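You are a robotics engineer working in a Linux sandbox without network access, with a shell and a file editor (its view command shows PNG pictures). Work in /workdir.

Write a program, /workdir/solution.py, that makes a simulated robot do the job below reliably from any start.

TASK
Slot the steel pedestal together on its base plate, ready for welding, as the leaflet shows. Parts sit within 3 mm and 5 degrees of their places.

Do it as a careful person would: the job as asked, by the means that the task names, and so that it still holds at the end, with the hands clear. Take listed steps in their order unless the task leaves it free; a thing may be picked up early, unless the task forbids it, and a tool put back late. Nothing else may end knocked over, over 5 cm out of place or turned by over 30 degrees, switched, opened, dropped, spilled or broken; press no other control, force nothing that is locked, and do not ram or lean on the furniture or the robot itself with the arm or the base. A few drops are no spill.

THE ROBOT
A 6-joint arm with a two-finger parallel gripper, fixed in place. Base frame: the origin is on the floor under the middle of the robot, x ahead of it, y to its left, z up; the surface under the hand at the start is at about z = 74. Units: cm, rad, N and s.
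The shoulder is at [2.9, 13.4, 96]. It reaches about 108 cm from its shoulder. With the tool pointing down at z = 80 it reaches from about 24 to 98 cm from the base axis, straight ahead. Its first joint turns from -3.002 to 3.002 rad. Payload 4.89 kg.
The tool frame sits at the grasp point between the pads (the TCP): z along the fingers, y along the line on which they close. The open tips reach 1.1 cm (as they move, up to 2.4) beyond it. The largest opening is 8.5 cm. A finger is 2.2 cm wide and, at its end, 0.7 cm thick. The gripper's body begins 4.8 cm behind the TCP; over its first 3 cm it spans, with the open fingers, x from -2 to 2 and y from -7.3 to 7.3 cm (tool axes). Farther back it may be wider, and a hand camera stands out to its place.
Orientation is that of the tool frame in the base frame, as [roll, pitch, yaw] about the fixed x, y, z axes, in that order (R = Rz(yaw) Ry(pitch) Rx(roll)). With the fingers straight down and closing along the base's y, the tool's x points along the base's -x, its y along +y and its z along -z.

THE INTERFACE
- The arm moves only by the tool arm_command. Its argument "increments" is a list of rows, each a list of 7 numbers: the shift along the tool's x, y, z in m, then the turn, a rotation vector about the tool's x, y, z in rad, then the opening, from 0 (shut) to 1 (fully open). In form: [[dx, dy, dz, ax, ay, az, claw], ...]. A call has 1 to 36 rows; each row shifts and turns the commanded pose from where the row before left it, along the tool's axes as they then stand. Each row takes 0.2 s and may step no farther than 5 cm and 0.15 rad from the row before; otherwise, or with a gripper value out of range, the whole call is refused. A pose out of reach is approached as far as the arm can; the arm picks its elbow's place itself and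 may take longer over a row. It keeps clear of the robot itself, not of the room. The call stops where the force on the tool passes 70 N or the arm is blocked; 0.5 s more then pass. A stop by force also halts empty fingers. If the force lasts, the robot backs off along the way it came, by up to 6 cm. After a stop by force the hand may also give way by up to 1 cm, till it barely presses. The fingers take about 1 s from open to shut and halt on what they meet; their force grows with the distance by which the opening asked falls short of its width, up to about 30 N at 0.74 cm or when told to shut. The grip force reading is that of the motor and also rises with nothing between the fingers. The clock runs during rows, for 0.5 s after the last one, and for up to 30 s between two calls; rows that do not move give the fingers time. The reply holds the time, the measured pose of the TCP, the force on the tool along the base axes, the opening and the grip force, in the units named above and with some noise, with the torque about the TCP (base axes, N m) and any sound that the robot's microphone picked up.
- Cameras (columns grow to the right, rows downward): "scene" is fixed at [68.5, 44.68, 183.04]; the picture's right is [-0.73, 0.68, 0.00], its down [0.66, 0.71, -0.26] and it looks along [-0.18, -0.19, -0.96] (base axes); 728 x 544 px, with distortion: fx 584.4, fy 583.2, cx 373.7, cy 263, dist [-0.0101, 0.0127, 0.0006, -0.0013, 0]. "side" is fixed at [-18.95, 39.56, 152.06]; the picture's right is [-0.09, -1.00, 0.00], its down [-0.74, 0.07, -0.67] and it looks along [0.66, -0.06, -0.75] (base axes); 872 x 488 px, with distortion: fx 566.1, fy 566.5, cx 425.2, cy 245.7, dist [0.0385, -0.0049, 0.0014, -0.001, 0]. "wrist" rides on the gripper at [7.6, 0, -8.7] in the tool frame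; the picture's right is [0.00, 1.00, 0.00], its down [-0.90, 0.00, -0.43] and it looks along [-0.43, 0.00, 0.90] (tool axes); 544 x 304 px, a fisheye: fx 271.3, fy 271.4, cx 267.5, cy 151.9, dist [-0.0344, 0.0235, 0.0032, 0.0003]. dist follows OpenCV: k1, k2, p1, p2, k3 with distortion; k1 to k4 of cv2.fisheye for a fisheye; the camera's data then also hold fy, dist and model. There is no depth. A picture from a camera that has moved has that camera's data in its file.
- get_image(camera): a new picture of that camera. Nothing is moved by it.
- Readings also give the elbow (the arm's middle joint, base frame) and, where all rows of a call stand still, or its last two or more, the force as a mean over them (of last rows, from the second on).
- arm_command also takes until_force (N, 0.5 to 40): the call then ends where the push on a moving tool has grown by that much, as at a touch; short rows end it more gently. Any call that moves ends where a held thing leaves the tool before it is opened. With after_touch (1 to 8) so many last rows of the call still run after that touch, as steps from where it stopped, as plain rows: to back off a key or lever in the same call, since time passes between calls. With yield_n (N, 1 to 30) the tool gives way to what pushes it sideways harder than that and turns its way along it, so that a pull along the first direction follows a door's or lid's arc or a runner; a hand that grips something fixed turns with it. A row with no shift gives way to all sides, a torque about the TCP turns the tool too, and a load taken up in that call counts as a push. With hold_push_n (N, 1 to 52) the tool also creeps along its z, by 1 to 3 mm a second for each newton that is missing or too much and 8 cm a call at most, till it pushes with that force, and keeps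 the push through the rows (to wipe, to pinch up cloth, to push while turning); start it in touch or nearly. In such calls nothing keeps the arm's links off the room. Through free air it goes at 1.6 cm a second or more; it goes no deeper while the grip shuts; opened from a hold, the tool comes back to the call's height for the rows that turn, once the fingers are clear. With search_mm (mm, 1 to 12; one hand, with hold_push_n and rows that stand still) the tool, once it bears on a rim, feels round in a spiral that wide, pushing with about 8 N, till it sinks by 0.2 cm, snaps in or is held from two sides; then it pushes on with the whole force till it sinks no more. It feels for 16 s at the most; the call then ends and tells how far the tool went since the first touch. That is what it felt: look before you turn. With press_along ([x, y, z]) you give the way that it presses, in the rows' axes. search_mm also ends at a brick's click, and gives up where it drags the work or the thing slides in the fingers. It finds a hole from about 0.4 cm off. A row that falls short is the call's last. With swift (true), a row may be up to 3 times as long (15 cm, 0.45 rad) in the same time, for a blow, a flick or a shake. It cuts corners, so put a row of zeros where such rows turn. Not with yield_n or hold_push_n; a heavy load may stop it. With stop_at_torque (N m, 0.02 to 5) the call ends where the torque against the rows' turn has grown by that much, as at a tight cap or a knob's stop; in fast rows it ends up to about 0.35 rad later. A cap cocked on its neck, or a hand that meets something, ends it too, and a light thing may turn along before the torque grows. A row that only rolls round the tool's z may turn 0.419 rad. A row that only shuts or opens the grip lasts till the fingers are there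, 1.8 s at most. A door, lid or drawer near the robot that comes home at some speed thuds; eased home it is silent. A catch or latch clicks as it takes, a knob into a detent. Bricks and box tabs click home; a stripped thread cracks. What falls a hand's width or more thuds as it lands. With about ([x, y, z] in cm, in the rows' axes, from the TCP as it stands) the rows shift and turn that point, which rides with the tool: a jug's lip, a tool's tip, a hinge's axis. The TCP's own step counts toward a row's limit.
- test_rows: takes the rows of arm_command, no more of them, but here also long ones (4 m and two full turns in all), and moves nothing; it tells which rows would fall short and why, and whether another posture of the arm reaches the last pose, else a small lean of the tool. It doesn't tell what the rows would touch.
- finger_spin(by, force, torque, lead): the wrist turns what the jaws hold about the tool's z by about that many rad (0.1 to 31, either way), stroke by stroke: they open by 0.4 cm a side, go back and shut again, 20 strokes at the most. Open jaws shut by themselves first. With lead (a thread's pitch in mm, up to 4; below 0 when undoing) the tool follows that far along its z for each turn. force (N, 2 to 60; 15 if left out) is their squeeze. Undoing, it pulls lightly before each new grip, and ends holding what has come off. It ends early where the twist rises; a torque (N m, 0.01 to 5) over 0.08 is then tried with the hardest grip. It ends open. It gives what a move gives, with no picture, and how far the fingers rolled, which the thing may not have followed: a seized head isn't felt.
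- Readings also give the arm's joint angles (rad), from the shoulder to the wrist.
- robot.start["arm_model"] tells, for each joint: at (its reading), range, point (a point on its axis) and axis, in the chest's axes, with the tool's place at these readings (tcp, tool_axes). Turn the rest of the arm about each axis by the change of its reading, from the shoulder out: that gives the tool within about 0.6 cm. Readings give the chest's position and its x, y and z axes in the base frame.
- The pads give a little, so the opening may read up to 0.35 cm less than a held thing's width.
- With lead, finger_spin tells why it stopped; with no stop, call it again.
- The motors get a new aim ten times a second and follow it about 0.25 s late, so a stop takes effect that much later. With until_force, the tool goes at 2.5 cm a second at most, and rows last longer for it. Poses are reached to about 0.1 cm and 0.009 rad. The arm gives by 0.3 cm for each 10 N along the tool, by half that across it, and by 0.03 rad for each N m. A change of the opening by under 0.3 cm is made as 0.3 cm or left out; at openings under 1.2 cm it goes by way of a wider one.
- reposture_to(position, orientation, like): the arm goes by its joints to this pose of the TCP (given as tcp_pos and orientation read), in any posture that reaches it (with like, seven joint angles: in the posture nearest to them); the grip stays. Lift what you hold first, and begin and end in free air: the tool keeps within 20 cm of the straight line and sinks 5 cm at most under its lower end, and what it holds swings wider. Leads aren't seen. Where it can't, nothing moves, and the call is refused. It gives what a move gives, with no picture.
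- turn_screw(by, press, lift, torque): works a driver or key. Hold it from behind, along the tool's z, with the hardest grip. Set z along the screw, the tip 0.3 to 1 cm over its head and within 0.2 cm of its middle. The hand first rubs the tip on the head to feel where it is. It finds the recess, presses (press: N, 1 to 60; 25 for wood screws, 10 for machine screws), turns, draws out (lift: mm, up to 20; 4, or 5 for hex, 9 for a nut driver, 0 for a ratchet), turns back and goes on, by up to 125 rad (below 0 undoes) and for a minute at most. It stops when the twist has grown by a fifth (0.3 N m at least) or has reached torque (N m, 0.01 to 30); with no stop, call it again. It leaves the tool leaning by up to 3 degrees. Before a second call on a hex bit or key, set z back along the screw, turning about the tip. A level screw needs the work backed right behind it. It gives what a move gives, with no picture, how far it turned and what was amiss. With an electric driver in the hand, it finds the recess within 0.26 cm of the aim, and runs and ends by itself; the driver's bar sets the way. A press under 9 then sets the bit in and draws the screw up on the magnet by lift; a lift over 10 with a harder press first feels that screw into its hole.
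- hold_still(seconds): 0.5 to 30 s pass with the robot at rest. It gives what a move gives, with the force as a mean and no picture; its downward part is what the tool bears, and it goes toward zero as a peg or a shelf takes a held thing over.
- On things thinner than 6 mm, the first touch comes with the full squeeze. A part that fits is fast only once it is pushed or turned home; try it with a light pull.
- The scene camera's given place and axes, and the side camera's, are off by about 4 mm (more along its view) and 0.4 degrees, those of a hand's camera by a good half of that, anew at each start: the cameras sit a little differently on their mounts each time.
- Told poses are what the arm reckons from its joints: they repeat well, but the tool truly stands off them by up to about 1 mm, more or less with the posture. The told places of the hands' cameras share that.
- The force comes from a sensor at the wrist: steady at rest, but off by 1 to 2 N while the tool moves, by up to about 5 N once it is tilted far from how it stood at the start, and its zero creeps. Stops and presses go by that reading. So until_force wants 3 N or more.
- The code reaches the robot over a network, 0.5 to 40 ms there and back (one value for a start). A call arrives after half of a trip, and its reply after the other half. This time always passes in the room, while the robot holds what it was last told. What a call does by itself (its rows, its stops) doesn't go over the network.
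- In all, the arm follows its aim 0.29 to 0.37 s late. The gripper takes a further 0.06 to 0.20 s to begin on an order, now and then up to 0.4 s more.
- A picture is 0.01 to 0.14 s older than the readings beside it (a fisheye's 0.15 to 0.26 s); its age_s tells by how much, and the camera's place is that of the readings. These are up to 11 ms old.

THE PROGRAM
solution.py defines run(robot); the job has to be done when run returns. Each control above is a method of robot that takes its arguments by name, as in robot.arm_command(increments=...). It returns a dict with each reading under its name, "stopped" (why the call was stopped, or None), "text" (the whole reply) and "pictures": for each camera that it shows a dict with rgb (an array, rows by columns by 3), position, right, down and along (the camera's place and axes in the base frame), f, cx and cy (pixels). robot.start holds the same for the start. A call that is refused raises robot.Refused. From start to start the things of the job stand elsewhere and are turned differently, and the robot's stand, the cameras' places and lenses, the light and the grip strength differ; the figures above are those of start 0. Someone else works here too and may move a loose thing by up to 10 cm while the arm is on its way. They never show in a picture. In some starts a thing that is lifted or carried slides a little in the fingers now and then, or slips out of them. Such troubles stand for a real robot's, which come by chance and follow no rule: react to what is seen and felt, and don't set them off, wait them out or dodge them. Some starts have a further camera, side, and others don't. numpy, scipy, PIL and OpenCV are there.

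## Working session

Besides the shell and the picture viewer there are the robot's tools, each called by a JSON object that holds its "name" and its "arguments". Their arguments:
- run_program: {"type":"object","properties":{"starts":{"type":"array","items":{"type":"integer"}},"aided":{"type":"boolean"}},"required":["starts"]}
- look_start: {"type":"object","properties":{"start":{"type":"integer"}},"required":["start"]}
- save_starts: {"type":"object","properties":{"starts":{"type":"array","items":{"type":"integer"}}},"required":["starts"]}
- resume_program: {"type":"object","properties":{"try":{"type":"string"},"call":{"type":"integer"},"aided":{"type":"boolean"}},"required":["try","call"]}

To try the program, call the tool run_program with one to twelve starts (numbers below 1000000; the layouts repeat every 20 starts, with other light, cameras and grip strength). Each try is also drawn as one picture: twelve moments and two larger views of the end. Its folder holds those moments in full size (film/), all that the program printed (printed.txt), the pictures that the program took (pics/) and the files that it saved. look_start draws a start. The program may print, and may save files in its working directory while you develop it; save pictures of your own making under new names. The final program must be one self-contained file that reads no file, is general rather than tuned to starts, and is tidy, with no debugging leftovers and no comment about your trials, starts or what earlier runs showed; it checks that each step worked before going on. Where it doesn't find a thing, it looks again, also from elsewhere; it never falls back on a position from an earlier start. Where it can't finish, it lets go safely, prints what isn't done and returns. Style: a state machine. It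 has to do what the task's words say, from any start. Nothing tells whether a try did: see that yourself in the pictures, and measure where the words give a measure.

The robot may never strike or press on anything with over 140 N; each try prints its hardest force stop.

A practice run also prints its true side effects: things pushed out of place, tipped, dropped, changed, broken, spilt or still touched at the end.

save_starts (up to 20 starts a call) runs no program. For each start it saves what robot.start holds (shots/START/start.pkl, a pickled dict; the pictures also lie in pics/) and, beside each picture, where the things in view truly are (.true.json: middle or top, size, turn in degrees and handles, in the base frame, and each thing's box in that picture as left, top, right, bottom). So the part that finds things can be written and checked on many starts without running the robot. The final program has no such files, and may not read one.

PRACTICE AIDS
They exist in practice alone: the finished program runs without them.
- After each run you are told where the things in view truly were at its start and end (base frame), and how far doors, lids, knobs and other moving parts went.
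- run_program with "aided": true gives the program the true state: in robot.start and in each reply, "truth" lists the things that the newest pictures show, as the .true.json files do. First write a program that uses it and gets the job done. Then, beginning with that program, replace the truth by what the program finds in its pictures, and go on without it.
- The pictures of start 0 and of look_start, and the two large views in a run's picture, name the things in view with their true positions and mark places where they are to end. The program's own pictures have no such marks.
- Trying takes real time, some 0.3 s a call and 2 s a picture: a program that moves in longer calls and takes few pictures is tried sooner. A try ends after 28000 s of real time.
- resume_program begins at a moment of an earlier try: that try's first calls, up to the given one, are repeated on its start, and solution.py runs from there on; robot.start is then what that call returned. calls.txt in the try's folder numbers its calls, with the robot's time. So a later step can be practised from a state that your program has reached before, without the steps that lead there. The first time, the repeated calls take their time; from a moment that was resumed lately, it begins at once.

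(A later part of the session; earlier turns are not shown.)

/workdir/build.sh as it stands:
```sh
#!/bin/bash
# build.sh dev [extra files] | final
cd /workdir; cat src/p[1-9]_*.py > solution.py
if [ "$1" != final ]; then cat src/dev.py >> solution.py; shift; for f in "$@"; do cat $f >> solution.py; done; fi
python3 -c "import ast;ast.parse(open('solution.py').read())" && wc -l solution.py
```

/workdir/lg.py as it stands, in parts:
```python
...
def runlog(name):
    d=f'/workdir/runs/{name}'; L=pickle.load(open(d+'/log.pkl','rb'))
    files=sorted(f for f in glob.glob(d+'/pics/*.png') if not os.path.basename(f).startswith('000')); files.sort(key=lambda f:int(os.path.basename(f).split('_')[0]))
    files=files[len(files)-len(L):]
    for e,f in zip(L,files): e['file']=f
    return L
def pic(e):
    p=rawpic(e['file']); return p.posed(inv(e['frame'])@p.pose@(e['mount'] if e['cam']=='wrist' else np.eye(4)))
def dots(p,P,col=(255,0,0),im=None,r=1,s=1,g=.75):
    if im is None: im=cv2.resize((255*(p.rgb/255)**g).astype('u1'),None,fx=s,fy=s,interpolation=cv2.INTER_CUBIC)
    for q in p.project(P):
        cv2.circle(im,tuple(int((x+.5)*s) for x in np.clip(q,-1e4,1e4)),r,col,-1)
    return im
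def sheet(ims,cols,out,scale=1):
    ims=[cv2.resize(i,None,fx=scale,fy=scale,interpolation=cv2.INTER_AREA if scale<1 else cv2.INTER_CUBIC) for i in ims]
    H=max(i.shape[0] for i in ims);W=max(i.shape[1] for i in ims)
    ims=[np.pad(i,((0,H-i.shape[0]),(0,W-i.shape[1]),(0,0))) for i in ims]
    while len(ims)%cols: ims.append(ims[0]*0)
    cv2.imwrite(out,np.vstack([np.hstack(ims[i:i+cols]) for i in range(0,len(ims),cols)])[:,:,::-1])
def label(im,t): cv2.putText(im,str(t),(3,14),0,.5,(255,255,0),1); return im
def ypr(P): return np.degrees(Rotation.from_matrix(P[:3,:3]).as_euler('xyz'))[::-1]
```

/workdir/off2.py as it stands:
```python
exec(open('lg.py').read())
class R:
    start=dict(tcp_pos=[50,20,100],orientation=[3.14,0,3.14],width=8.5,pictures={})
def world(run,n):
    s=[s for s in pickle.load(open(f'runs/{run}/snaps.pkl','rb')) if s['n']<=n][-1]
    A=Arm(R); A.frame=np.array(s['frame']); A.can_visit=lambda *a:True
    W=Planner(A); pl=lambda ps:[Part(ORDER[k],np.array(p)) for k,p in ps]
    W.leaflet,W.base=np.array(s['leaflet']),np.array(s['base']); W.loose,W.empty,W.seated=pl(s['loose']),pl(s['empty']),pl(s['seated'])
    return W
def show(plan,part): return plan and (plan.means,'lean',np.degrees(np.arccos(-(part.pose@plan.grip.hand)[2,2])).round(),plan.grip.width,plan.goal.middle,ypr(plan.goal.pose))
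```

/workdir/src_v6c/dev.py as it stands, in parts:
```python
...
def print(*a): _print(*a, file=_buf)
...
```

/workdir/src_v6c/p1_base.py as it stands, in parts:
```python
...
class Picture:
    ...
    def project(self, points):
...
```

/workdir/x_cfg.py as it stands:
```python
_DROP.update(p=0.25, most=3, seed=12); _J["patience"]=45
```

```bash
cd /workdir && cat src/p2_find.py; python3 - <<'EOF'
import ast,re,collections
s=open('/workdir/final_v6c.py').read(); t=ast.parse(s)
words=collections.Counter(re.findall(r'[A-Za-z_]\w*',s))
names=set()
for n in ast.walk(t):
    if isinstance(n,(ast.FunctionDef,ast.ClassDef)): names.add(n.name)
    elif isinstance(n,ast.Name) and isinstance(n.ctx,ast.Store): names.add(n.id)
    elif isinstance(n,ast.Attribute) and isinstance(n.ctx,ast.Store): names.add(n.attr)
    elif isinstance(n,ast.alias): names.add(n.asname or n.name)
    elif isinstance(n,ast.arg): names.add(n.arg)
print('used once:',[n for n in names if words[n]<2])
print([l.strip() for l in s.split('\n') if '#' in l and '# ---' not in l])
EOF
```

```text
# ---------------------------------------------------------------- the bench

BENCH_HEIGHT, BENCH = 74.0, (0.0, 12.0, 120.0, 70.0)
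BASE_TOP, RACK_TOP = 1.0, 1.4
BASE = (0.0, 0.0, 24.0, 14.0)
RACKS = ((-28.0, -3.0, 21.0, 25.0), (29.5, -3.0, 24.0, 25.0))
CORNERS = ((-10.3, 5.2), (10.3, 5.2), (-10.3, -5.2), (10.3, -5.2))
BASE_RIM = polygon(rectangle(*BASE), 1.0)
BASE_OUTLINE = np.vstack([BASE_RIM] + [circle(x, y, 0.72, hole=True) for x, y in CORNERS]
                         + [slot(x, y, 2.03, 0.44) for x in (-3, 3) for y in (-2, 2)]
                         + [slot(x, 0, 0.44, 2.03) for x in (-7.77, 7.77)])
LEAFLET_WIDTH, LEAFLET_HEIGHT, LEAFLET_LEAN, LEAFLET_FOOT = 42.0, 30.5, np.radians(30), 17.0


def block(x, y, length, width, top):
    """A box (pose, half sizes) that reaches from under the bench's top up to that height."""
    return pose_of(x, y, top - 5), np.array([length / 2, width / 2, 5])


def rim_boxes(frame, x, y, length, width, top):
    """Thin boxes along the four sides of a slab."""
    half, middle = np.array([length, width, top]) / 2, frame @ pose_of(x, y, top / 2)
    return [(middle @ pose_of(*side * axis * half), half * (1 - axis) + 0.15)
            for axis in np.eye(3)[:2] for side in (-1, 1)]


BENCH_BOX, BASE_BOX = block(0, 0, 400, 400, 0), block(*BASE, BASE_TOP)
WALL_BOXES = [(pose_of(-112), np.array([50, 200, 200])),
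              (pose_of(-62, -32), np.array([11, 12, 60]))]    # the wall and the extinguisher on it
RACK_BOXES = ([block(*rack, RACK_TOP) for rack in RACKS] + [block(x, -11, 1.2, 5.0, 2.4) for x in (24, 35)]
              + [block(x, -14, 1.2, 1.2, 1.9) for x in (-37, -19, 19, 40)])


def on_bench(point, margin):
    return (abs(point[:2] - np.array(BENCH[:2])) < np.array(BENCH[2:]) / 2 - margin).all()


def leaflet_boxes(leaflet):
    sheet = leaflet @ pose_of(roll=-LEAFLET_LEAN) @ pose_of(z=LEAFLET_HEIGHT / 2)
    return [(sheet, np.array([LEAFLET_WIDTH, 0.6, LEAFLET_HEIGHT]) / 2),
            (leaflet @ pose_of(0, LEAFLET_FOOT / 2), np.array([LEAFLET_WIDTH, LEAFLET_FOOT, 1.0]) / 2),
            (leaflet @ pose_of(0, 12.5, 7), np.array([LEAFLET_WIDTH, 9, 14]) / 2)]


def find_fixture(pictures):
    """The pose of the base plate and its two racks as gaps in the bench's green, and a score."""
    cell = 0.5
    xs, ys = np.arange(-70, 160, cell), np.arange(-140, 140, cell)
    ground = grid(xs, ys, BASE_TOP)
    green = np.max([picture.sample(bench(picture.rgb), ground, 0) for picture in pictures], 0)
    span = np.arange(-48, 48.1, cell)
    points = grid(span, span, 0)
    best = (-1, None)
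    for yaw in np.radians(np.arange(0, 360, 1.5)):
        local = carried(pose_of(yaw=-yaw), points)
        outside = np.min([np.maximum(abs(local[..., 0] - x) - length / 2, abs(local[..., 1] - y) - width / 2)
                          for x, y, length, width in (BASE, *RACKS)], 0)
        margin, face = (outside > 0) & (outside < 2.5), (outside < 0) & (outside > -4)
        scores = cv2.filter2D(green, -1, margin / margin.sum() - face / face.sum(), borderType=cv2.BORDER_CONSTANT)
        row, column = np.unravel_index(scores.argmax(), scores.shape)
        if scores[row, column] > best[0]:
            best = (scores[row, column], pose_of(xs[column], ys[row], 0, yaw))
    return best[1], best[0]


def leaflet_border(inset):
    """Points round the leaflet's sheet, that far inside its edge, from the middle of its foot."""
    half = LEAFLET_WIDTH / 2 - inset
    flat = ([(x, y) for x in np.linspace(-19, 19, 12) for y in (inset, LEAFLET_HEIGHT - inset)]
            + [(x, y) for x in (-half, half) for y in np.linspace(2, LEAFLET_HEIGHT - 2, 10)])
    return np.array([(x, y * np.sin(LEAFLET_LEAN), y * np.cos(LEAFLET_LEAN)) for x, y in flat])


def find_leaflet(pictures):
    """The pose of the standing leaflet, from its light outline in the pictures, and a score."""
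    images = [cv2.GaussianBlur(paper(picture.rgb) - 0.5 * bench(picture.rgb), (0, 0), 1.5) for picture in pictures]

    def search(xs, ys, yaws, inset):
        feet = grid(xs, ys, 0).reshape(-1, 1, 3)
        best = (-np.inf,)
        for yaw in yaws:
            inner, outer = (feet + carried(pose_of(yaw=yaw), leaflet_border(s * inset)) for s in (1, -1))
            scores = sum(np.nan_to_num(picture.sample(image, inner) - picture.sample(image, outer)).mean(1)
                         for picture, image in zip(pictures, images))
            best = max(best, (scores.max() / len(pictures), *feet[scores.argmax(), 0, :2], yaw))
        return best

    score, x, y, yaw = search(np.arange(-50, 51, 2.0), np.arange(0, 41, 2.0), np.radians(np.arange(-60, 61, 4)), 2.0)
    near = np.arange(-3, 3.1, 0.4)
    score, x, y, yaw = search(x + near, y + near, yaw + np.radians(np.arange(-5, 5.1, 1)), 0.8)
    return pose_of(x, y, 0, yaw), score
used once: ['__post_init__']
['# An outline is an array of rows: a point on an edge, the normal of the face that ends there and', '# the normal of the face beyond.', '(pose_of(-62, -32), np.array([11, 12, 60]))]    # the wall and the extinguisher on it', "UPRIGHT, LYING, UPSIDE_DOWN = 0.0, QUARTER, np.pi    # the ways to rest, as tilts about a part's x", "tips: np.ndarray         # where the fingertips end up, with the tool's axes, in the part's frame", 'shallow: bool = False    # it holds only if the tips go right down to what the part lies on', 'tight: bool = False      # the fingers open as little as they can', 'depth: float             # how far it sinks into its opening', 'spins: int = 2           # in how many positions round its z it looks the same', 'return part if share > 0.45 and abs(shift[1]) < 0.3 else None    # seen from its end, its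 length tells little', 'means: str = "grasp"     # or "scoop", "shove", "drag"', 'self.tried = []          # poses of the hand that are not worth taking again', 'if self.tried:    # what has failed before is all that is left', 'square = QUARTER * np.round(yaw / QUARTER) - yaw    # along the gaps between the base plate and the racks', 'PERCHES = [(0, 0, 6.2), (0, 0, 3.5), (-28, 0, 6.4), (24.5, 2, 5.4), (29.5, -11, 2.9)]    # on top of other parts', 'except (Trouble, ValueError) as trouble:    # the latter comes from a fit without a solution', 'if height > rim + 0.25 or probe % 5 == 2:    # the rim tells whether the part has slid in the fingers', 'rise = abs(hand[2, 1]) * (arm.opening - grip.width) / 2    # of the lower finger, as they close aslant', 'self.held = inv(self.arm.pose) @ shifted(part.pose, z=-FAR_SLIDE)    # it may hang that much lower']
```

```bash
cd /workdir && echo '_DROP.update(p=0.35, most=3, seed=13, kinds=["wide bush","lifting lug","corner boss"]); _J["patience"]=45' > x_cfg.py && ./build.sh dev x_drop.py x_cfg.py
```

```text
1844 solution.py
```

{"name": "run_program", "arguments": {"starts": [193,194,195,196,197,198,199,200,201,202,203,204], "aided": true}}

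```text
start 193: the program ran to its end; ended at 1050 s after 619 calls; force stops 0; side effects: none; picture: runs/054_start193/film.png
truly, at the start (base frame, cm): long web middle [31.1, 60.8, 77.7], turned -45.0 degrees; long web middle [27.6, 57.3, 77.7], turned -45.0 degrees; cross rib middle [68.2, 23.7, 76.9], turned -45.0 degrees; cross rib middle [64.7, 20.2, 76.9], turned -45.0 degrees; cross rib middle [61.2, 16.6, 76.9], turned -45.0 degrees; end plate middle [19.1, 55.9, 77.4], turned -45.0 degrees; end plate middle [26.2, 48.8, 77.4], turned -45.0 degrees; slotted top plate middle [59.0, 7.4, 76.6], turned -45.0 degrees; wide bush middle [76.5, 3.4, 75.2], turned -115.0 degrees; wide bush middle [63.6, -5.8, 75.2], turned 50.0 degrees; lifting lug middle [15.2, 50.6, 76.8], turned -45.0 degrees; lifting lug middle [20.9, 44.9, 76.8], turned -45.0 degrees; corner boss middle [58.6, 37.8, 75.2], turned 174.0 degrees; corner boss middle [82.7, 33.3, 75.2], turned -7.0 degrees; corner boss middle [70.9, 29.8, 75.2], turned 46.0 degrees; corner boss middle [89.1, 17.1, 75.2], turned -11.0 degrees
truly, at the end (base frame, cm): long web middle [44.5, 34.6, 77.3], turned -45.0 degrees; long web middle [47.4, 37.5, 77.3], turned -45.0 degrees; cross rib middle [42.1, 40.0, 77.5], turned 45.0 degrees; cross rib middle [45.9, 36.1, 77.5], turned 45.0 degrees; cross rib middle [49.8, 32.2, 77.5], turned 45.0 degrees; end plate middle [51.4, 30.5, 77.0], turned -135.0 degrees; end plate middle [40.5, 41.5, 77.0], turned -135.0 degrees; slotted top plate middle [45.9, 36.0, 80.2], turned -45.0 degrees; wide bush middle [44.0, 38.0, 80.8], turned -76.0 degrees; wide bush middle [47.9, 34.1, 80.8], turned -131.0 degrees; lifting lug middle [51.0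, 31.2, 81.9], turned -135.0 degrees; lifting lug middle [41.0, 41.0, 81.9], turned -135.0 degrees; corner boss middle [57.0, 32.5, 75.3], turned 174.0 degrees; corner boss middle [35.0, 39.7, 75.3], turned 13.0 degrees; corner boss middle [49.5, 25.1, 75.3], turned 75.0 degrees; corner boss middle [42.4, 47.0, 75.3], turned 29.0 degrees
END real 1133 s; calls 619 pics 120 left []

start 194: the program ran to its end; ended at 885 s after 466 calls; force stops 0; side effects: none; picture: runs/054_start194/film.png
truly, at the start (base frame, cm): long web middle [31.1, 75.0, 77.7], turned -45.0 degrees; long web middle [27.6, 71.4, 77.7], turned -45.0 degrees; cross rib middle [68.2, 37.8, 76.9], turned -45.0 degrees; cross rib middle [64.7, 34.3, 76.9], turned -45.0 degrees; cross rib middle [61.2, 30.8, 76.9], turned -45.0 degrees; end plate middle [19.1, 70.0, 77.4], turned -45.0 degrees; end plate middle [26.2, 62.9, 77.4], turned -45.0 degrees; slotted top plate middle [59.0, 21.6, 76.6], turned -45.0 degrees; wide bush middle [69.2, 8.6, 75.2], turned -105.0 degrees; wide bush middle [58.1, 39.9, 75.2], turned -17.0 degrees; lifting lug middle [15.2, 64.7, 76.8], turned -45.0 degrees; lifting lug middle [20.8, 59.0, 76.8], turned -45.0 degrees; corner boss middle [71.5, 14.3, 75.2], turned 1.0 degrees; corner boss middle [63.7, 52.6, 75.2], turned 108.0 degrees; corner boss middle [84.3, 40.7, 75.2], turned -59.0 degrees; corner boss middle [88.7, 22.7, 75.2], turned 88.0 degrees
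truly, at the end (base frame, cm): long web middle [44.6, 48.8, 77.3], turned -45.0 degrees; long web middle [47.4, 51.6, 77.3], turned -45.0 degrees; cross rib middle [42.1, 54.1, 77.5], turned 45.0 degrees; cross rib middle [46.0, 50.2, 77.5], turned 45.0 degrees; cross rib middle [49.8, 46.4, 77.5], turned 45.0 degrees; end plate middle [51.4, 44.7, 77.0], turned -135.0 degrees; end plate middle [40.5, 55.7, 77.0], turned -135.0 degrees; slotted top plate middle [46.0, 50.2, 80.2], turned -45.0 degrees; wide bush middle [47.9, 48.3, 80.8], turned -62.0 degrees; wide bush middle [66.0, 52.2, 75.2], turned -119.0 degrees; lifting lug middle [15.2, 64.7, 76.8], turned -45.0 degrees; lifting lug middle [20.8, 59.0, 76.8], turned -45.0 degrees; corner boss middle [71.5, 14.3, 75.2], turned 1.0 degrees; corner boss middle [63.6, 52.6, 75.2], turned 108.0 degrees; corner boss middle [84.3, 40.7, 75.2], turned -59.0 degrees; corner boss middle [88.7, 22.7, 75.2], turned 88.0 degrees
NOTE search aborted
END real 1014 s; calls 466 pics 149 left ['wide bush', 'lifting lug', 'lifting lug', 'corner boss', 'corner boss', 'corner boss',

start 195: the program ran to its end; ended at 1070 s after 583 calls; force stops 0; side effects: none; picture: runs/054_start195/film.png
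truly, at the start (base frame, cm): long web middle [20.5, 71.4, 77.7], turned -45.0 degrees; long web middle [17.0, 67.9, 77.7], turned -45.0 degrees; cross rib middle [57.6, 34.3, 76.9], turned -45.0 degrees; cross rib middle [54.1, 30.8, 76.9], turned -45.0 degrees; cross rib middle [50.6, 27.2, 76.9], turned -45.0 degrees; end plate middle [8.5, 66.5, 77.4], turned -45.0 degrees; end plate middle [15.6, 59.4, 77.4], turned -45.0 degrees; slotted top plate middle [48.4, 18.0, 76.6], turned -45.0 degrees; wide bush middle [53.5, 53.8, 75.2], turned -19.0 degrees; wide bush middle [79.5, 30.0, 75.2], turned 18.0 degrees; lifting lug middle [4.6, 61.2, 76.8], turned -45.0 degrees; lifting lug middle [10.3, 55.5, 76.8], turned -45.0 degrees; corner boss middle [49.0, 6.7, 75.2], turned -113.0 degrees; corner boss middle [69.3, 14.2, 75.2], turned 1.0 degrees; corner boss middle [35.5, 31.0, 75.2], turned -64.0 degrees; corner boss middle [74.4, 31.0, 75.2], turned -144.0 degrees
truly, at the end (base frame, cm): long web middle [33.9, 45.3, 77.3], turned -45.0 degrees; long web middle [36.8, 48.1, 77.3], turned -45.0 degrees; cross rib middle [31.5, 50.6, 77.5], turned 45.0 degrees; cross rib middle [35.3, 46.7, 77.5], turned 45.0 degrees; cross rib middle [39.2, 42.8, 77.5], turned 45.0 degrees; end plate middle [40.8, 41.2, 77.0], turned -135.0 degrees; end plate middle [29.9, 52.2, 77.0], turned -135.0 degrees; slotted top plate middle [35.3, 46.7, 80.2], turned -45.0 degrees; wide bush middle [37.3, 44.7, 80.8], turned -18.0 degrees; wide bush middle [33.4, 48.6, 80.8], turned 46.0 degrees; lifting lug middle [40.4, 41.9, 81.9], turned -135.0 degrees; lifting lug middle [30.4, 51.6, 81.9], turned -135.0 degrees; corner boss middle [46.4, 43.1, 75.3], turned 176.0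 degrees; corner boss middle [39.0, 35.7, 75.3], turned 46.0 degrees; corner boss middle [24.4, 50.3, 75.3], turned -45.0 degrees; corner boss middle [31.7, 57.6, 75.3], turned -98.0 degrees
END real 1178 s; calls 583 pics 134 left []

start 196: the program ran to its end; ended at 1037 s after 596 calls; force stops 0; side effects: none; picture: runs/054_start196/film.png
truly, at the start (base frame, cm): long web middle [24.0, 75.0, 77.7], turned -45.0 degrees; long web middle [20.5, 71.4, 77.7], turned -45.0 degrees; cross rib middle [61.2, 37.8, 76.9], turned -45.0 degrees; cross rib middle [57.6, 34.3, 76.9], turned -45.0 degrees; cross rib middle [54.1, 30.8, 76.9], turned -45.0 degrees; end plate middle [12.0, 70.0, 77.4], turned -45.0 degrees; end plate middle [19.1, 62.9, 77.4], turned -45.0 degrees; slotted top plate middle [52.0, 21.6, 76.6], turned -45.0 degrees; wide bush middle [48.7, 14.3, 75.2], turned -60.0 degrees; wide bush middle [79.8, 42.1, 75.2], turned 115.0 degrees; lifting lug middle [8.1, 64.7, 76.8], turned -45.0 degrees; lifting lug middle [13.8, 59.0, 76.8], turned -45.0 degrees; corner boss middle [73.2, 16.4, 75.2], turned 136.0 degrees; corner boss middle [74.2, 34.3, 75.2], turned -65.0 degrees; corner boss middle [55.7, 48.6, 75.2], turned 152.0 degrees; corner boss middle [70.6, 19.9, 75.2], turned 24.0 degrees
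truly, at the end (base frame, cm): long web middle [37.5, 48.8, 77.3], turned -45.0 degrees; long web middle [40.3, 51.7, 77.3], turned -45.0 degrees; cross rib middle [35.0, 54.2, 77.5], turned 45.0 degrees; cross rib middle [38.9, 50.3, 77.5], turned 45.0 degrees; cross rib middle [42.8, 46.4, 77.5], turned 45.0 degrees; end plate middle [44.4, 44.7, 77.0], turned -135.0 degrees; end plate middle [33.4, 55.7, 77.0], turned -135.0 degrees; slotted top plate middle [38.9, 50.3, 80.2], turned -45.0 degrees; wide bush middle [36.9, 52.2, 80.8], turned -20.0 degrees; wide bush middle [40.9, 48.3, 80.8], turned 53.0 degrees; lifting lug middle [43.8, 45.3, 81.9], turned -134.0 degrees; lifting lug middle [33.9, 55.2, 81.9], turned -135.0 degrees; corner boss middle [35.3, 61.1, 75.3], turned -165.0 degrees; corner boss middle [42.5, 39.3, 75.3], turned -180.0 degrees; corner boss middle [49.8, 46.7, 75.3], turned 152.0 degrees; corner boss middle [27.9, 53.9, 75.3], turned 76.0 degrees
END real 1120 s; calls 596 pics 123 left []

start 197: the program ran to its end; ended at 1163 s after 633 calls; force stops 0; side effects: none; picture: runs/054_start197/film.png
truly, at the start (base frame, cm): long web middle [20.5, 64.3, 77.7], turned -45.0 degrees; long web middle [17.0, 60.8, 77.7], turned -45.0 degrees; cross rib middle [57.6, 27.2, 76.9], turned -45.0 degrees; cross rib middle [54.1, 23.7, 76.9], turned -45.0 degrees; cross rib middle [50.6, 20.2, 76.9], turned -45.0 degrees; end plate middle [8.5, 59.4, 77.4], turned -45.0 degrees; end plate middle [15.6, 52.3, 77.4], turned -45.0 degrees; slotted top plate middle [48.4, 11.0, 76.6], turned -45.0 degrees; wide bush middle [62.8, -0.4, 75.2], turned -19.0 degrees; wide bush middle [76.1, 16.4, 75.2], turned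 -52.0 degrees; lifting lug middle [4.6, 54.1, 76.8], turned -45.0 degrees; lifting lug middle [10.3, 48.4, 76.8], turned -45.0 degrees; corner boss middle [30.5, 26.5, 75.2], turned 13.0 degrees; corner boss middle [67.5, 7.4, 75.2], turned -12.0 degrees; corner boss middle [66.2, 28.8, 75.2], turned 62.0 degrees; corner boss middle [35.6, 21.1, 75.2], turned 36.0 degrees
truly, at the end (base frame, cm): long web middle [33.9, 38.2, 77.3], turned -45.0 degrees; long web middle [36.8, 41.0, 77.3], turned -45.0 degrees; cross rib middle [39.2, 35.7, 77.5], turned 45.0 degrees; cross rib middle [35.4, 39.6, 77.5], turned 45.0 degrees; cross rib middle [31.5, 43.6, 77.5], turned 45.0 degrees; end plate middle [40.8, 34.1, 77.0], turned -135.0 degrees; end plate middle [29.8, 45.1, 77.0], turned -135.0 degrees; slotted top plate middle [35.3, 39.6, 80.2], turned -45.0 degrees; wide bush middle [37.2, 37.7, 80.8], turned 31.0 degrees; wide bush middle [33.4, 41.6, 80.8], turned -14.0 degrees; lifting lug middle [40.3, 34.6, 81.9], turned -135.0 degrees; lifting lug middle [30.4, 44.6, 81.9], turned -135.0 degrees; corner boss middle [46.3, 36.0, 75.3], turned 14.0 degrees; corner boss middle [31.7, 50.6, 75.3], turned 42.0 degrees; corner boss middle [39.0, 28.7, 75.3], turned 72.0 degrees; corner boss middle [24.3, 43.2, 75.3], turned 98.0 degrees
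END real 1299 s; calls 633 pics 170 left []

start 198: the program ran to its end; ended at 1008 s after 539 calls; force stops 0; side effects: none; picture: runs/054_start198/film.png
truly, at the start (base frame, cm): long web middle [41.7, 71.4, 77.7], turned -45.0 degrees; long web middle [38.2, 67.9, 77.7], turned -45.0 degrees; cross rib middle [78.8, 34.3, 76.9], turned -45.0 degrees; cross rib middle [75.3, 30.8, 76.9], turned -45.0 degrees; cross rib middle [71.8, 27.2, 76.9], turned -45.0 degrees; end plate middle [29.7, 66.5, 77.4], turned -45.0 degrees; end plate middle [36.8, 59.4, 77.4], turned -45.0 degrees; slotted top plate middle [69.7, 18.0, 76.6], turned -45.0 degrees; wide bush middle [90.2, 13.3, 75.2], turned -174.0 degrees; wide bush middle [54.4, 22.4, 75.2], turned 136.0 degrees; lifting lug middle [25.8, 61.2, 76.8], turned -45.0 degrees; lifting lug middle [31.5, 55.5, 76.8], turned -45.0 degrees; corner boss middle [95.9, 32.4, 75.2], turned -142.0 degrees; corner boss middle [65.2, 11.2, 75.2], turned 17.0 degrees; corner boss middle [81.7, 3.0, 75.2], turned 85.0 degrees; corner boss middle [61.0, 29.5, 75.2], turned -53.0 degrees
truly, at the end (base frame, cm): long web middle [55.1, 45.3, 77.3], turned -45.0 degrees; long web middle [58.0, 48.1, 77.3], turned -45.0 degrees; cross rib middle [52.7, 50.6, 77.5], turned 45.0 degrees; cross rib middle [56.5, 46.7, 77.5], turned 45.0 degrees; cross rib middle [60.4, 42.8, 77.5], turned 45.0 degrees; end plate middle [62.0, 41.2, 77.0], turned -135.0 degrees; end plate middle [51.1, 52.2, 77.0], turned -135.0 degrees; slotted top plate middle [56.6, 46.7, 80.2], turned -45.0 degrees; wide bush middle [58.5, 44.7, 80.8], turned -147.0 degrees; wide bush middle [54.6, 48.6, 80.8], turned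 155.0 degrees; lifting lug middle [61.5, 41.7, 81.9], turned -135.0 degrees; lifting lug middle [51.6, 51.6, 81.9], turned -135.0 degrees; corner boss middle [45.6, 50.3, 75.3], turned -154.0 degrees; corner boss middle [60.2, 35.7, 75.3], turned 68.0 degrees; corner boss middle [67.5, 43.1, 75.3], turned 116.0 degrees; corner boss middle [53.0, 57.7, 75.3], turned 27.0 degrees
END real 1155 s; calls 539 pics 131 left []

start 199: the program ran to its end; ended at 914 s after 475 calls; force stops 0; side effects: none; picture: runs/054_start199/film.png
truly, at the start (base frame, cm): long web middle [27.6, 64.3, 77.7], turned -45.0 degrees; long web middle [24.0, 60.8, 77.7], turned -45.0 degrees; cross rib middle [64.7, 27.2, 76.9], turned -45.0 degrees; cross rib middle [61.2, 23.7, 76.9], turned -45.0 degrees; cross rib middle [57.6, 20.2, 76.9], turned -45.0 degrees; end plate middle [15.6, 59.4, 77.4], turned -45.0 degrees; end plate middle [22.6, 52.3, 77.4], turned -45.0 degrees; slotted top plate middle [55.5, 11.0, 76.6], turned -45.0 degrees; wide bush middle [51.4, 44.9, 75.2], turned 41.0 degrees; wide bush middle [77.2, 35.1, 75.2], turned -169.0 degrees; lifting lug middle [11.7, 54.1, 76.8], turned -45.0 degrees; lifting lug middle [17.3, 48.4, 76.8], turned -45.0 degrees; corner boss middle [49.7, 5.3, 75.2], turned 100.0 degrees; corner boss middle [81.3, 10.8, 75.2], turned -133.0 degrees; corner boss middle [58.2, 39.0, 75.2], turned 166.0 degrees; corner boss middle [79.6, 6.0, 75.2], turned 156.0 degrees
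truly, at the end (base frame, cm): long web middle [41.0, 38.2, 77.3], turned -45.0 degrees; long web middle [43.9, 41.0, 77.3], turned -45.0 degrees; cross rib middle [38.6, 43.5, 77.5], turned 45.0 degrees; cross rib middle [42.5, 39.6, 77.5], turned 45.0 degrees; cross rib middle [46.3, 35.7, 77.5], turned 45.0 degrees; end plate middle [48.0, 34.1, 77.0], turned -135.0 degrees; end plate middle [37.0, 45.1, 77.0], turned -135.0 degrees; slotted top plate middle [42.5, 39.6, 80.2], turned -45.0 degrees; wide bush middle [40.5, 41.6, 80.8], turned 42.0 degrees; wide bush middle [44.5, 37.6, 80.8], turned -149.0 degrees; lifting lug middle [47.4, 34.6, 81.9], turned -135.0 degrees; lifting lug middle [37.5, 44.6, 81.9], turned -135.0 degrees; corner boss middle [49.7, 5.3, 75.2], turned 100.0 degrees; corner boss middle [81.3, 10.8, 75.2], turned -133.0 degrees; corner boss middle [49.4, 33.6, 76.2], turned 75.0 degrees; corner boss middle [79.6, 6.0, 75.2], turned 156.0 degrees
NOTE search aborted
END real 1081 s; calls 475 pics 135 left ['corner boss', 'corner boss', 'corner boss', 'corner boss']

start 200: the program ran to its end; ended at 1418 s after 763 calls; force stops 0; side effects: none; picture: runs/054_start200/film.png
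truly, at the start (base frame, cm): long web middle [31.1, 60.8, 77.7], turned -45.0 degrees; long web middle [27.6, 57.3, 77.7], turned -45.0 degrees; cross rib middle [68.2, 23.7, 76.9], turned -45.0 degrees; cross rib middle [64.7, 20.2, 76.9], turned -45.0 degrees; cross rib middle [61.2, 16.6, 76.9], turned -45.0 degrees; end plate middle [19.1, 55.9, 77.4], turned -45.0 degrees; end plate middle [26.2, 48.8, 77.4], turned -45.0 degrees; slotted top plate middle [59.0, 7.4, 76.6], turned -45.0 degrees; wide bush middle [40.1, 27.2, 75.2], turned -39.0 degrees; wide bush middle [86.4, 7.1, 75.2], turned -88.0 degrees; lifting lug middle [15.2, 50.6, 76.8], turned -45.0 degrees; lifting lug middle [20.9, 44.9, 76.8], turned -45.0 degrees; corner boss middle [71.1, 5.9, 75.7], turned 56.0 degrees; corner boss middle [80.8, 6.1, 75.2], turned -143.0 degrees; corner boss middle [85.6, 30.2, 75.2], turned 44.0 degrees; corner boss middle [50.5, 5.0, 75.2], turned -39.0 degrees
truly, at the end (base frame, cm): long web middle [44.5, 34.7, 77.3], turned -45.0 degrees; long web middle [47.4, 37.5, 77.3], turned -45.0 degrees; cross rib middle [42.1, 40.0, 77.5], turned 45.0 degrees; cross rib middle [46.0, 36.1, 77.5], turned 45.0 degrees; cross rib middle [49.9, 32.2, 77.5], turned 45.0 degrees; end plate middle [51.5, 30.6, 77.0], turned -135.0 degrees; end plate middle [40.5, 41.6, 77.0], turned -135.0 degrees; slotted top plate middle [46.0, 36.1, 80.2], turned -45.0 degrees; wide bush middle [48.0, 34.1, 80.8], turned -39.0 degrees; wide bush middle [44.0, 38.0, 80.8], turned -100.0 degrees; lifting lug middle [50.9, 31.1, 81.9], turned -135.0 degrees; lifting lug middle [41.0, 41.0, 81.9], turned 45.0 degrees; corner boss middle [49.5, 25.1, 75.3], turned 110.0 degrees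; corner boss middle [42.4, 47.0, 75.3], turned -93.0 degrees; corner boss middle [56.9, 32.4, 75.3], turned 55.0 degrees; corner boss middle [35.0, 39.7, 75.3], turned 13.0 degrees
END real 1436 s; calls 763 pics 188 left []

start 201: the program ran to its end; ended at 1115 s after 591 calls; force stops 0; side effects: none; picture: runs/054_start201/film.png
truly, at the start (base frame, cm): long web middle [31.1, 67.9, 77.7], turned -45.0 degrees; long web middle [27.6, 64.3, 77.7], turned -45.0 degrees; cross rib middle [68.2, 30.8, 76.9], turned -45.0 degrees; cross rib middle [64.7, 27.2, 76.9], turned -45.0 degrees; cross rib middle [61.2, 23.7, 76.9], turned -45.0 degrees; end plate middle [19.1, 62.9, 77.4], turned -45.0 degrees; end plate middle [26.2, 55.9, 77.4], turned -45.0 degrees; slotted top plate middle [59.0, 14.5, 76.6], turned -45.0 degrees; wide bush middle [86.4, 31.6, 75.2], turned -49.0 degrees; wide bush middle [84.5, 24.7, 75.2], turned 63.0 degrees; lifting lug middle [15.2, 57.6, 76.8], turned -45.0 degrees; lifting lug middle [20.9, 52.0, 76.8], turned -45.0 degrees; corner boss middle [62.8, 37.1, 75.2], turned -129.0 degrees; corner boss middle [56.0, 6.9, 75.2], turned 64.0 degrees; corner boss middle [70.1, 46.6, 75.2], turned -121.0 degrees; corner boss middle [76.3, 5.5, 75.2], turned 17.0 degrees
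truly, at the end (base frame, cm): long web middle [44.6, 41.7, 77.3], turned -45.0 degrees; long web middle [47.4, 44.5, 77.3], turned -45.0 degrees; cross rib middle [42.1, 47.0, 77.5], turned 45.0 degrees; cross rib middle [46.0, 43.1, 77.5], turned 45.0 degrees; cross rib middle [49.9, 39.2, 77.5], turned 45.0 degrees; end plate middle [51.5, 37.6, 77.0], turned -135.0 degrees; end plate middle [40.5, 48.6, 77.0], turned -135.0 degrees; slotted top plate middle [46.0, 43.1, 80.2], turned -45.0 degrees; wide bush middle [48.0, 41.2, 80.8], turned -29.0 degrees; wide bush middle [44.1, 45.1, 80.8], turned 54.0 degrees; lifting lug middle [50.9, 38.2, 81.9], turned -135.0 degrees; lifting lug middle [41.0, 48.1, 81.9], turned -135.0 degrees; corner boss middle [35.0, 46.7, 75.3], turned -101.0 degrees; corner boss middle [42.4, 54.1, 75.3], turned 114.0 degrees; corner boss middle [57.0, 39.5, 75.3], turned -114.0 degrees; corner boss middle [49.6, 32.2, 75.3], turned 67.0 degrees
END real 1216 s; calls 591 pics 155 left []

start 202: the program ran to its end; ended at 982 s after 495 calls; force stops 0; side effects: none; picture: runs/054_start202/film.png
truly, at the start (base frame, cm): long web middle [31.1, 60.8, 77.7], turned -45.0 degrees; long web middle [27.6, 57.3, 77.7], turned -45.0 degrees; cross rib middle [68.2, 23.7, 76.9], turned -45.0 degrees; cross rib middle [64.7, 20.2, 76.9], turned -45.0 degrees; cross rib middle [61.2, 16.6, 76.9], turned -45.0 degrees; end plate middle [19.1, 55.9, 77.4], turned -45.0 degrees; end plate middle [26.2, 48.8, 77.4], turned -45.0 degrees; slotted top plate middle [59.0, 7.4, 76.6], turned -45.0 degrees; wide bush middle [52.0, 49.1, 75.2], turned 174.0 degrees; wide bush middle [82.2, 30.6, 75.2], turned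 -117.0 degrees; lifting lug middle [15.2, 50.6, 76.8], turned -45.0 degrees; lifting lug middle [20.9, 44.9, 76.8], turned -45.0 degrees; corner boss middle [39.4, 25.8, 75.2], turned -24.0 degrees; corner boss middle [84.3, 11.5, 75.2], turned 65.0 degrees; corner boss middle [53.7, 2.0, 75.2], turned -159.0 degrees; corner boss middle [69.5, 31.7, 75.2], turned -105.0 degrees
truly, at the end (base frame, cm): long web middle [44.6, 34.6, 77.3], turned -45.0 degrees; long web middle [47.4, 37.5, 77.3], turned -45.0 degrees; cross rib middle [42.1, 40.0, 77.5], turned 45.0 degrees; cross rib middle [46.0, 36.1, 77.5], turned 45.0 degrees; cross rib middle [49.9, 32.2, 77.5], turned 45.0 degrees; end plate middle [51.5, 30.6, 77.0], turned -135.0 degrees; end plate middle [40.5, 41.6, 77.0], turned -135.0 degrees; slotted top plate middle [46.0, 36.1, 80.2], turned -45.0 degrees; wide bush middle [44.0, 38.0, 80.8], turned 171.0 degrees; wide bush middle [47.9, 34.1, 80.8], turned -103.0 degrees; lifting lug middle [15.2, 50.6, 76.8], turned -45.0 degrees; lifting lug middle [39.8, 41.3, 82.4], turned -129.0 degrees; corner boss middle [39.4, 25.8, 75.2], turned -24.0 degrees; corner boss middle [84.3, 11.5, 75.2], turned 65.0 degrees; corner boss middle [53.7, 2.0, 75.2], turned -159.0 degrees; corner boss middle [69.5, 31.7, 75.2], turned -105.0 degrees
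NOTE search aborted
END real 1153 s; calls 495 pics 161 left ['lifting lug', 'lifting lug', 'corner boss', 'corner boss', 'corner boss', 'corner boss'

start 203: the program ran to its end; ended at 982 s after 538 calls; force stops 0; side effects: none; picture: runs/054_start203/film.png
truly, at the start (base frame, cm): long web middle [31.1, 67.9, 77.7], turned -45.0 degrees; long web middle [27.6, 64.4, 77.7], turned -45.0 degrees; cross rib middle [68.2, 30.8, 76.9], turned -45.0 degrees; cross rib middle [64.7, 27.2, 76.9], turned -45.0 degrees; cross rib middle [61.2, 23.7, 76.9], turned -45.0 degrees; end plate middle [19.1, 62.9, 77.4], turned -45.0 degrees; end plate middle [26.2, 55.9, 77.4], turned -45.0 degrees; slotted top plate middle [59.0, 14.5, 76.6], turned -45.0 degrees; wide bush middle [46.4, 26.5, 75.2], turned 55.0 degrees; wide bush middle [91.8, 19.4, 75.2], turned 125.0 degrees; lifting lug middle [15.2, 57.6, 76.8], turned -45.0 degrees; lifting lug middle [20.8, 52.0, 76.8], turned -45.0 degrees; corner boss middle [83.8, 30.2, 75.2], turned 40.0 degrees; corner boss middle [87.3, 27.5, 75.2], turned 75.0 degrees; corner boss middle [78.2, 42.6, 75.2], turned 54.0 degrees; corner boss middle [69.3, 3.0, 75.2], turned 110.0 degrees
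truly, at the end (base frame, cm): long web middle [44.6, 41.7, 77.3], turned -45.0 degrees; long web middle [47.4, 44.6, 77.3], turned -45.0 degrees; cross rib middle [42.0, 47.0, 77.5], turned 45.0 degrees; cross rib middle [46.0, 43.2, 77.5], turned 45.0 degrees; cross rib middle [49.9, 39.3, 77.5], turned 45.0 degrees; end plate middle [51.5, 37.7, 77.0], turned -135.0 degrees; end plate middle [40.4, 48.6, 77.0], turned -135.0 degrees; slotted top plate middle [46.0, 43.2, 80.2], turned -45.0 degrees; wide bush middle [44.1, 45.1, 80.8], turned -100.0 degrees; wide bush middle [48.0, 41.2, 80.8], turned 155.0 degrees; lifting lug middle [50.9, 38.2, 81.9], turned -135.0 degrees; lifting lug middle [41.0, 48.1, 81.9], turned -135.0 degrees; corner boss middle [35.0, 46.8, 75.3], turned 70.0 degrees; corner boss middle [42.4, 54.1, 75.3], turned 108.0 degrees; corner boss middle [57.0, 39.5, 75.3], turned 74.0 degrees; corner boss middle [49.6, 32.2, 75.3], turned 160.0 degrees
END real 1085 s; calls 538 pics 121 left []

start 204: the program ran to its end; ended at 863 s after 495 calls; force stops 0; side effects: none; picture: runs/054_start204/film.png
truly, at the start (base frame, cm): long web middle [31.1, 75.0, 77.7], turned -45.0 degrees; long web middle [27.6, 71.4, 77.7], turned -45.0 degrees; cross rib middle [68.2, 37.8, 76.9], turned -45.0 degrees; cross rib middle [64.7, 34.3, 76.9], turned -45.0 degrees; cross rib middle [61.2, 30.8, 76.9], turned -45.0 degrees; end plate middle [19.1, 70.0, 77.4], turned -45.0 degrees; end plate middle [26.2, 62.9, 77.4], turned -45.0 degrees; slotted top plate middle [59.0, 21.6, 76.6], turned -45.0 degrees; wide bush middle [56.1, 11.5, 75.2], turned 18.0 degrees; wide bush middle [41.7, 30.4, 75.2], turned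 -35.0 degrees; lifting lug middle [15.2, 64.7, 76.8], turned -45.0 degrees; lifting lug middle [20.8, 59.0, 76.8], turned -45.0 degrees; corner boss middle [70.2, 6.8, 75.2], turned 51.0 degrees; corner boss middle [88.1, 39.3, 75.2], turned -145.0 degrees; corner boss middle [45.9, 26.5, 75.2], turned -1.0 degrees; corner boss middle [43.7, 37.4, 75.2], turned 92.0 degrees
truly, at the end (base frame, cm): long web middle [44.5, 48.8, 77.3], turned -45.0 degrees; long web middle [47.4, 51.6, 77.3], turned -45.0 degrees; cross rib middle [42.0, 54.1, 77.5], turned 45.0 degrees; cross rib middle [45.9, 50.2, 77.5], turned 45.0 degrees; cross rib middle [49.9, 46.3, 77.5], turned 45.0 degrees; end plate middle [51.4, 44.7, 77.0], turned -135.0 degrees; end plate middle [40.5, 55.7, 77.0], turned -135.0 degrees; slotted top plate middle [45.9, 50.2, 80.2], turned -45.0 degrees; wide bush middle [47.9, 48.3, 80.8], turned 56.0 degrees; wide bush middle [44.0, 52.2, 80.8], turned -15.0 degrees; lifting lug middle [50.8, 45.3, 81.9], turned -135.0 degrees; lifting lug middle [40.9, 55.1, 81.9], turned -135.0 degrees; corner boss middle [42.3, 61.2, 75.3], turned 109.0 degrees; corner boss middle [49.6, 39.3, 75.3], turned -103.0 degrees; corner boss middle [35.0, 53.8, 75.3], turned 29.0 degrees; corner boss middle [56.9, 46.6, 75.3], turned 95.0 degrees
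END real 963 s; calls 495 pics 108 left []
```

```bash
cd /workdir && cp final_v6c.py solution.py; export OMP_NUM_THREADS=1; for s in 194 199 202; do echo "## $s"; n=$(grep -n "NOTE injected\|trouble" runs/054_start$s/full.txt | tail -1 | cut -d: -f1); tail -n +$((n-2)) runs/054_start$s/full.txt | grep -v "pic wrist\|sightings\|== scan\|== examine" | sed 's/ypr \[[^]]*\]//; s/TRUE-exp \[[^]]*\]//' | cut -c1-150 | head -16; done
```

```text
## 194
NOTE injected drop of wide bush at row 3/13
   [298] t=526.5  at [10.81, 0.93, 11.96] F [0.6, -0.3, 0.2] M [0.06, 0.08, -0.02] w 0.0 | r 1: the held thing left the tool
trouble: stopped in row 1: the held thing left the tool
== recover wide bush call 298 t=526.5 w=0.0
     find ('wide bush', [10.8, 0.9, 0.7], None, ' at [2.76, 0.11, 6.79] yaw -62.0 tilt 0')
     find ('wide bush', [15.9, 1.3, -0.0], None, ' at [12.8, 15.67, 1.19] yaw -119.0 tilt 90')
     find ('wide bush', [42.1, -9.0, 2.9], None, ' at [12.8, 15.67, 1.19] yaw -119.0 tilt 90')
     find ('wide bush', [35.7, -10.0, 0.7], None, ' at [12.8, 15.67, 1.19] yaw -119.0 tilt 90')
     find ('wide bush', [32.0, 3.2, 5.4], None, ' at [12.8, 15.67, 1.19] yaw -119.0 tilt 90')
     find ('wide bush', [32.2, 14.6, 5.4], None, ' at [12.8, 15.67, 1.19] yaw -119.0 tilt 90')
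     find ('wide bush', [-11.2, 4.1, 0.7], None, ' at [2.76, 0.11, 6.79] yaw -62.0 tilt 0')
     find ('wide bush', [-7.6, -6.9, 6.2], None, ' at [2.76, 0.11, 6.79] yaw -62.0 tilt 0')
     find ('wide bush', [-8.4, -6.4, 3.5], None, ' at [2.76, 0.11, 6.79] yaw -62.0 tilt 0')
     find ('wide bush', [-10.0, -5.7, 3.5], None, ' at [2.76, 0.11, 6.79] yaw -62.0 tilt 0')
     find ('wide bush', [33.4, -6.2, 0.7], None, ' at [12.8, 15.67, 1.19] yaw -119.0 tilt 90')
     find ('wide bush', [-10.9, 10.7, 0.7], None, ' at [2.76, 0.11, 6.79] yaw -62.0 tilt 0')
## 199
NOTE injected drop of corner boss at row 3/5
   [359] t=653.9  at [10.32, 5.13, 7.82] F [0.1, 0.3, -0.3] M [-0.04, 0.01, -0.02] w 0.0 | r 1: the held thing left the tool
trouble: stopped in row 1: the held thing left the tool
== recover corner boss call 359 t=653.9 w=0.0
     find ('corner boss', [10.3, 5.1, 0.7], None, ' at [9.08, 0.58, 2.22] yaw 75.0 tilt 180')
     find ('corner boss', [11.5, 10.6, -0.0], None, ' at [9.08, 0.58, 2.22] yaw 75.0 tilt 180')
     find ('corner boss', [11.6, -1.0, 5.4], None, ' at [9.08, 0.58, 2.22] yaw 75.0 tilt 180')
     find ('corner boss', [29.4, -19.5, 2.9], None, ' at [29.32, -19.2, 1.22] yaw 100.0 tilt 0')
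     find ('corner boss', [9.2, 0.8, 0.7], None, ' at [9.08, 0.58, 2.22] yaw 75.0 tilt 180')
     find ('corner boss', [28.4, -19.2, 2.9], None, ' at [29.32, -19.2, 1.22] yaw 100.0 tilt 0')
NOTE search aborted
END real 1081 s; calls 475 pics 135 left ['corner boss', 'corner boss', 'corner boss', 'corner boss']
## 202
NOTE injected drop of lifting lug at row 15/18
   [307] t=561.3  at [-7.01, 0.03, 12.73] F [-0.7, 0.5, 1.1] M [-0.07, -0.06, 0.0] w 0.0 | r 1: the held thing left the tool
trouble: stopped in row 1: the held thing left the tool
== recover lifting lug call 307 t=561.3 w=0.0
     find ('lifting lug', [-7.0, 0.0, 0.7], None, ' at [-8.1, -0.66, 8.34] yaw -129.0 tilt 0')
     find ('lifting lug', [-24.0, -11.5, 0.9], None, ' at [-32.06, -11.5, 2.74] yaw -45.0 tilt 0')
     find ('lifting lug', [0.0, -4.8, 3.5], None, ' at [-8.1, -0.66, 8.34] yaw -129.0 tilt 0')
     find ('lifting lug', [5.1, -4.5, 3.5], None, ' at [-8.1, -0.66, 8.34] yaw -129.0 tilt 0')
     find ('lifting lug', [-5.0, -4.8, 3.5], None, ' at [-8.1, -0.66, 8.34] yaw -129.0 tilt 0')
     find ('lifting lug', [0.0, -5.7, 6.2], None, ' at [-8.1, -0.66, 8.34] yaw -129.0 tilt 0')
     find ('lifting lug', [4.6, -5.4, 6.2], None, ' at [-8.1, -0.66, 8.34] yaw -129.0 tilt 0')
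     find ('lifting lug', [-4.5, -5.4, 6.2], None, ' at [-8.1, -0.66, 8.34] yaw -129.0 tilt 0')
     find ('lifting lug', [24.5, -10.9, 5.4], None, ' at [-8.1, -0.66, 8.34] yaw -129.0 tilt 0')
     find ('lifting lug', [33.2, -10.9, 5.4], None, ' at [-8.1, -0.66, 8.34] yaw -129.0 tilt 0')
     find ('lifting lug', [24.4, -11.8, 0.7], None, ' at [-8.1, -0.66, 8.34] yaw -129.0 tilt 0')
     find ('lifting lug', [25.2, -12.4, 2.9], None, ' at [-8.1, -0.66, 8.34] yaw -129.0 tilt 0')
```

```bash
cd /workdir && export OMP_NUM_THREADS=1 && cat > q47.py <<'EOF'
exec(open('off2.py').read())
ims=[]
for run,q,n0 in (('054_start194',(12.8,15.67,1.19),298),('054_start199',(9.08,.58,2.22),359),('054_start202',(-8.1,-.66,8.34),307)):
    L=[e for e in runlog(run) if e['n']>n0]; W=world(run,n0+2); print(run,W.leaflet[:3,3],ypr(W.leaflet))
    c=[]
    for e in L:
        p=pic(e); uv=p.project(q); d=norm(p.eye-q)
        if 40<uv[0]<500 and 20<uv[1]<280: c.append((d,e['n'],e['state'],uv,p))
    print([(n,s[0],round(d)) for d,n,s,_,_ in c][:40])
    for d,n,s,uv,p in sorted(sorted(c,key=lambda c:c[0])[:6],key=lambda c:c[1]):
        im=dots(p,[q],s=2,r=1); k=(uv*2).astype(int); im=np.pad(im,((120,120),(120,120),(0,0))); ims.append(label(im[k[1]+10:k[1]+230,k[0]:k[0]+240].copy(),f'{n} {s} {d:.0f}'))
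sheet(ims,6,'v/a.png')
EOF
python3 q47.py
```

```text
054_start194 [ 8.104 17.463 -0.012] [-3.997  0.     0.   ]
[(302, 'e', 31), (304, 'e', 33), (306, 'e', 30), (308, 'e', 29), (310, 'e', 32), (312, 'e', 31), (314, 's', 30), (316, 's', 42), (318, 's', 44), (320, 's', 36), (322, 's', 42), (328, 's', 29), (332, 's', 29), (336, 'e', 51), (340, 's', 48), (344, 's', 48), (350, 's', 59), (366, 'e', 34), (368, 'e', 39), (370, 'e', 42), (374, 'e', 34), (376, 'e', 38), (380, 'e', 39), (386, 'e', 47), (388, 'e', 41), (392, 'e', 45), (398, 's', 43), (400, 's', 45), (404, 'e', 46), (408, 's', 32), (418, 'e', 35), (422, 's', 38), (424, 'e', 34), (426, 'e', 35), (428, 'e', 34), (438, 'e', 41), (440, 'e', 41), (442, 'e', 38), (446, 'e', 40), (448, 'e', 34)]
054_start199 [ 0.756 17.546  0.018] [-0.46  0.    0.  ]
[(363, 'e', 21), (365, 'e', 20), (367, 'e', 22), (369, 'e', 20), (371, 'e', 19), (373, 'e', 22), (375, 's', 31), (377, 's', 32), (379, 's', 34), (381, 's', 30), (383, 's', 35), (385, 'e', 26), (387, 'e', 27), (389, 'e', 28), (393, 's', 36), (397, 's', 39), (399, 's', 41), (403, 'e', 42), (419, 's', 51), (427, 's', 28), (429, 'e', 22), (431, 'e', 22), (433, 'e', 22), (435, 's', 34), (437, 's', 36), (439, 's', 25), (441, 's', 31), (443, 's', 32), (445, 's', 37), (449, 's', 34), (451, 's', 35), (453, 'e', 36), (455, 'e', 42), (459, 's', 45), (469, 's', 56)]
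054_start202 [ 2.617 21.078 -0.062] [7.052 0.    0.   ]
[(311, 'e', 17), (313, 'e', 17), (315, 'e', 18), (319, 'e', 30), (323, 's', 25), (325, 'e', 20), (327, 'e', 23), (329, 'e', 25), (331, 'e', 20), (333, 'e', 25), (337, 'e', 20), (339, 'e', 22), (341, 'e', 23), (343, 's', 28), (345, 'e', 23), (347, 'e', 26), (349, 'e', 28), (351, 'e', 23), (353, 'e', 28), (355, 'e', 30), (357, 'e', 23), (359, 'e', 25), (361, 'e', 25), (363, 's', 26), (365, 's', 23), (367, 's', 32), (369, 's', 29), (371, 's', 33), (395, 's', 44), (403, 's', 44), (417, 'e', 22), (419, 'e', 22), (421, 'e', 22), (425, 'e', 30), (455, 'e', 37), (459, 'e', 22), (461, 'e', 20), (463, 'e', 16), (483, 's', 23), (485, 'e', 20)]
```

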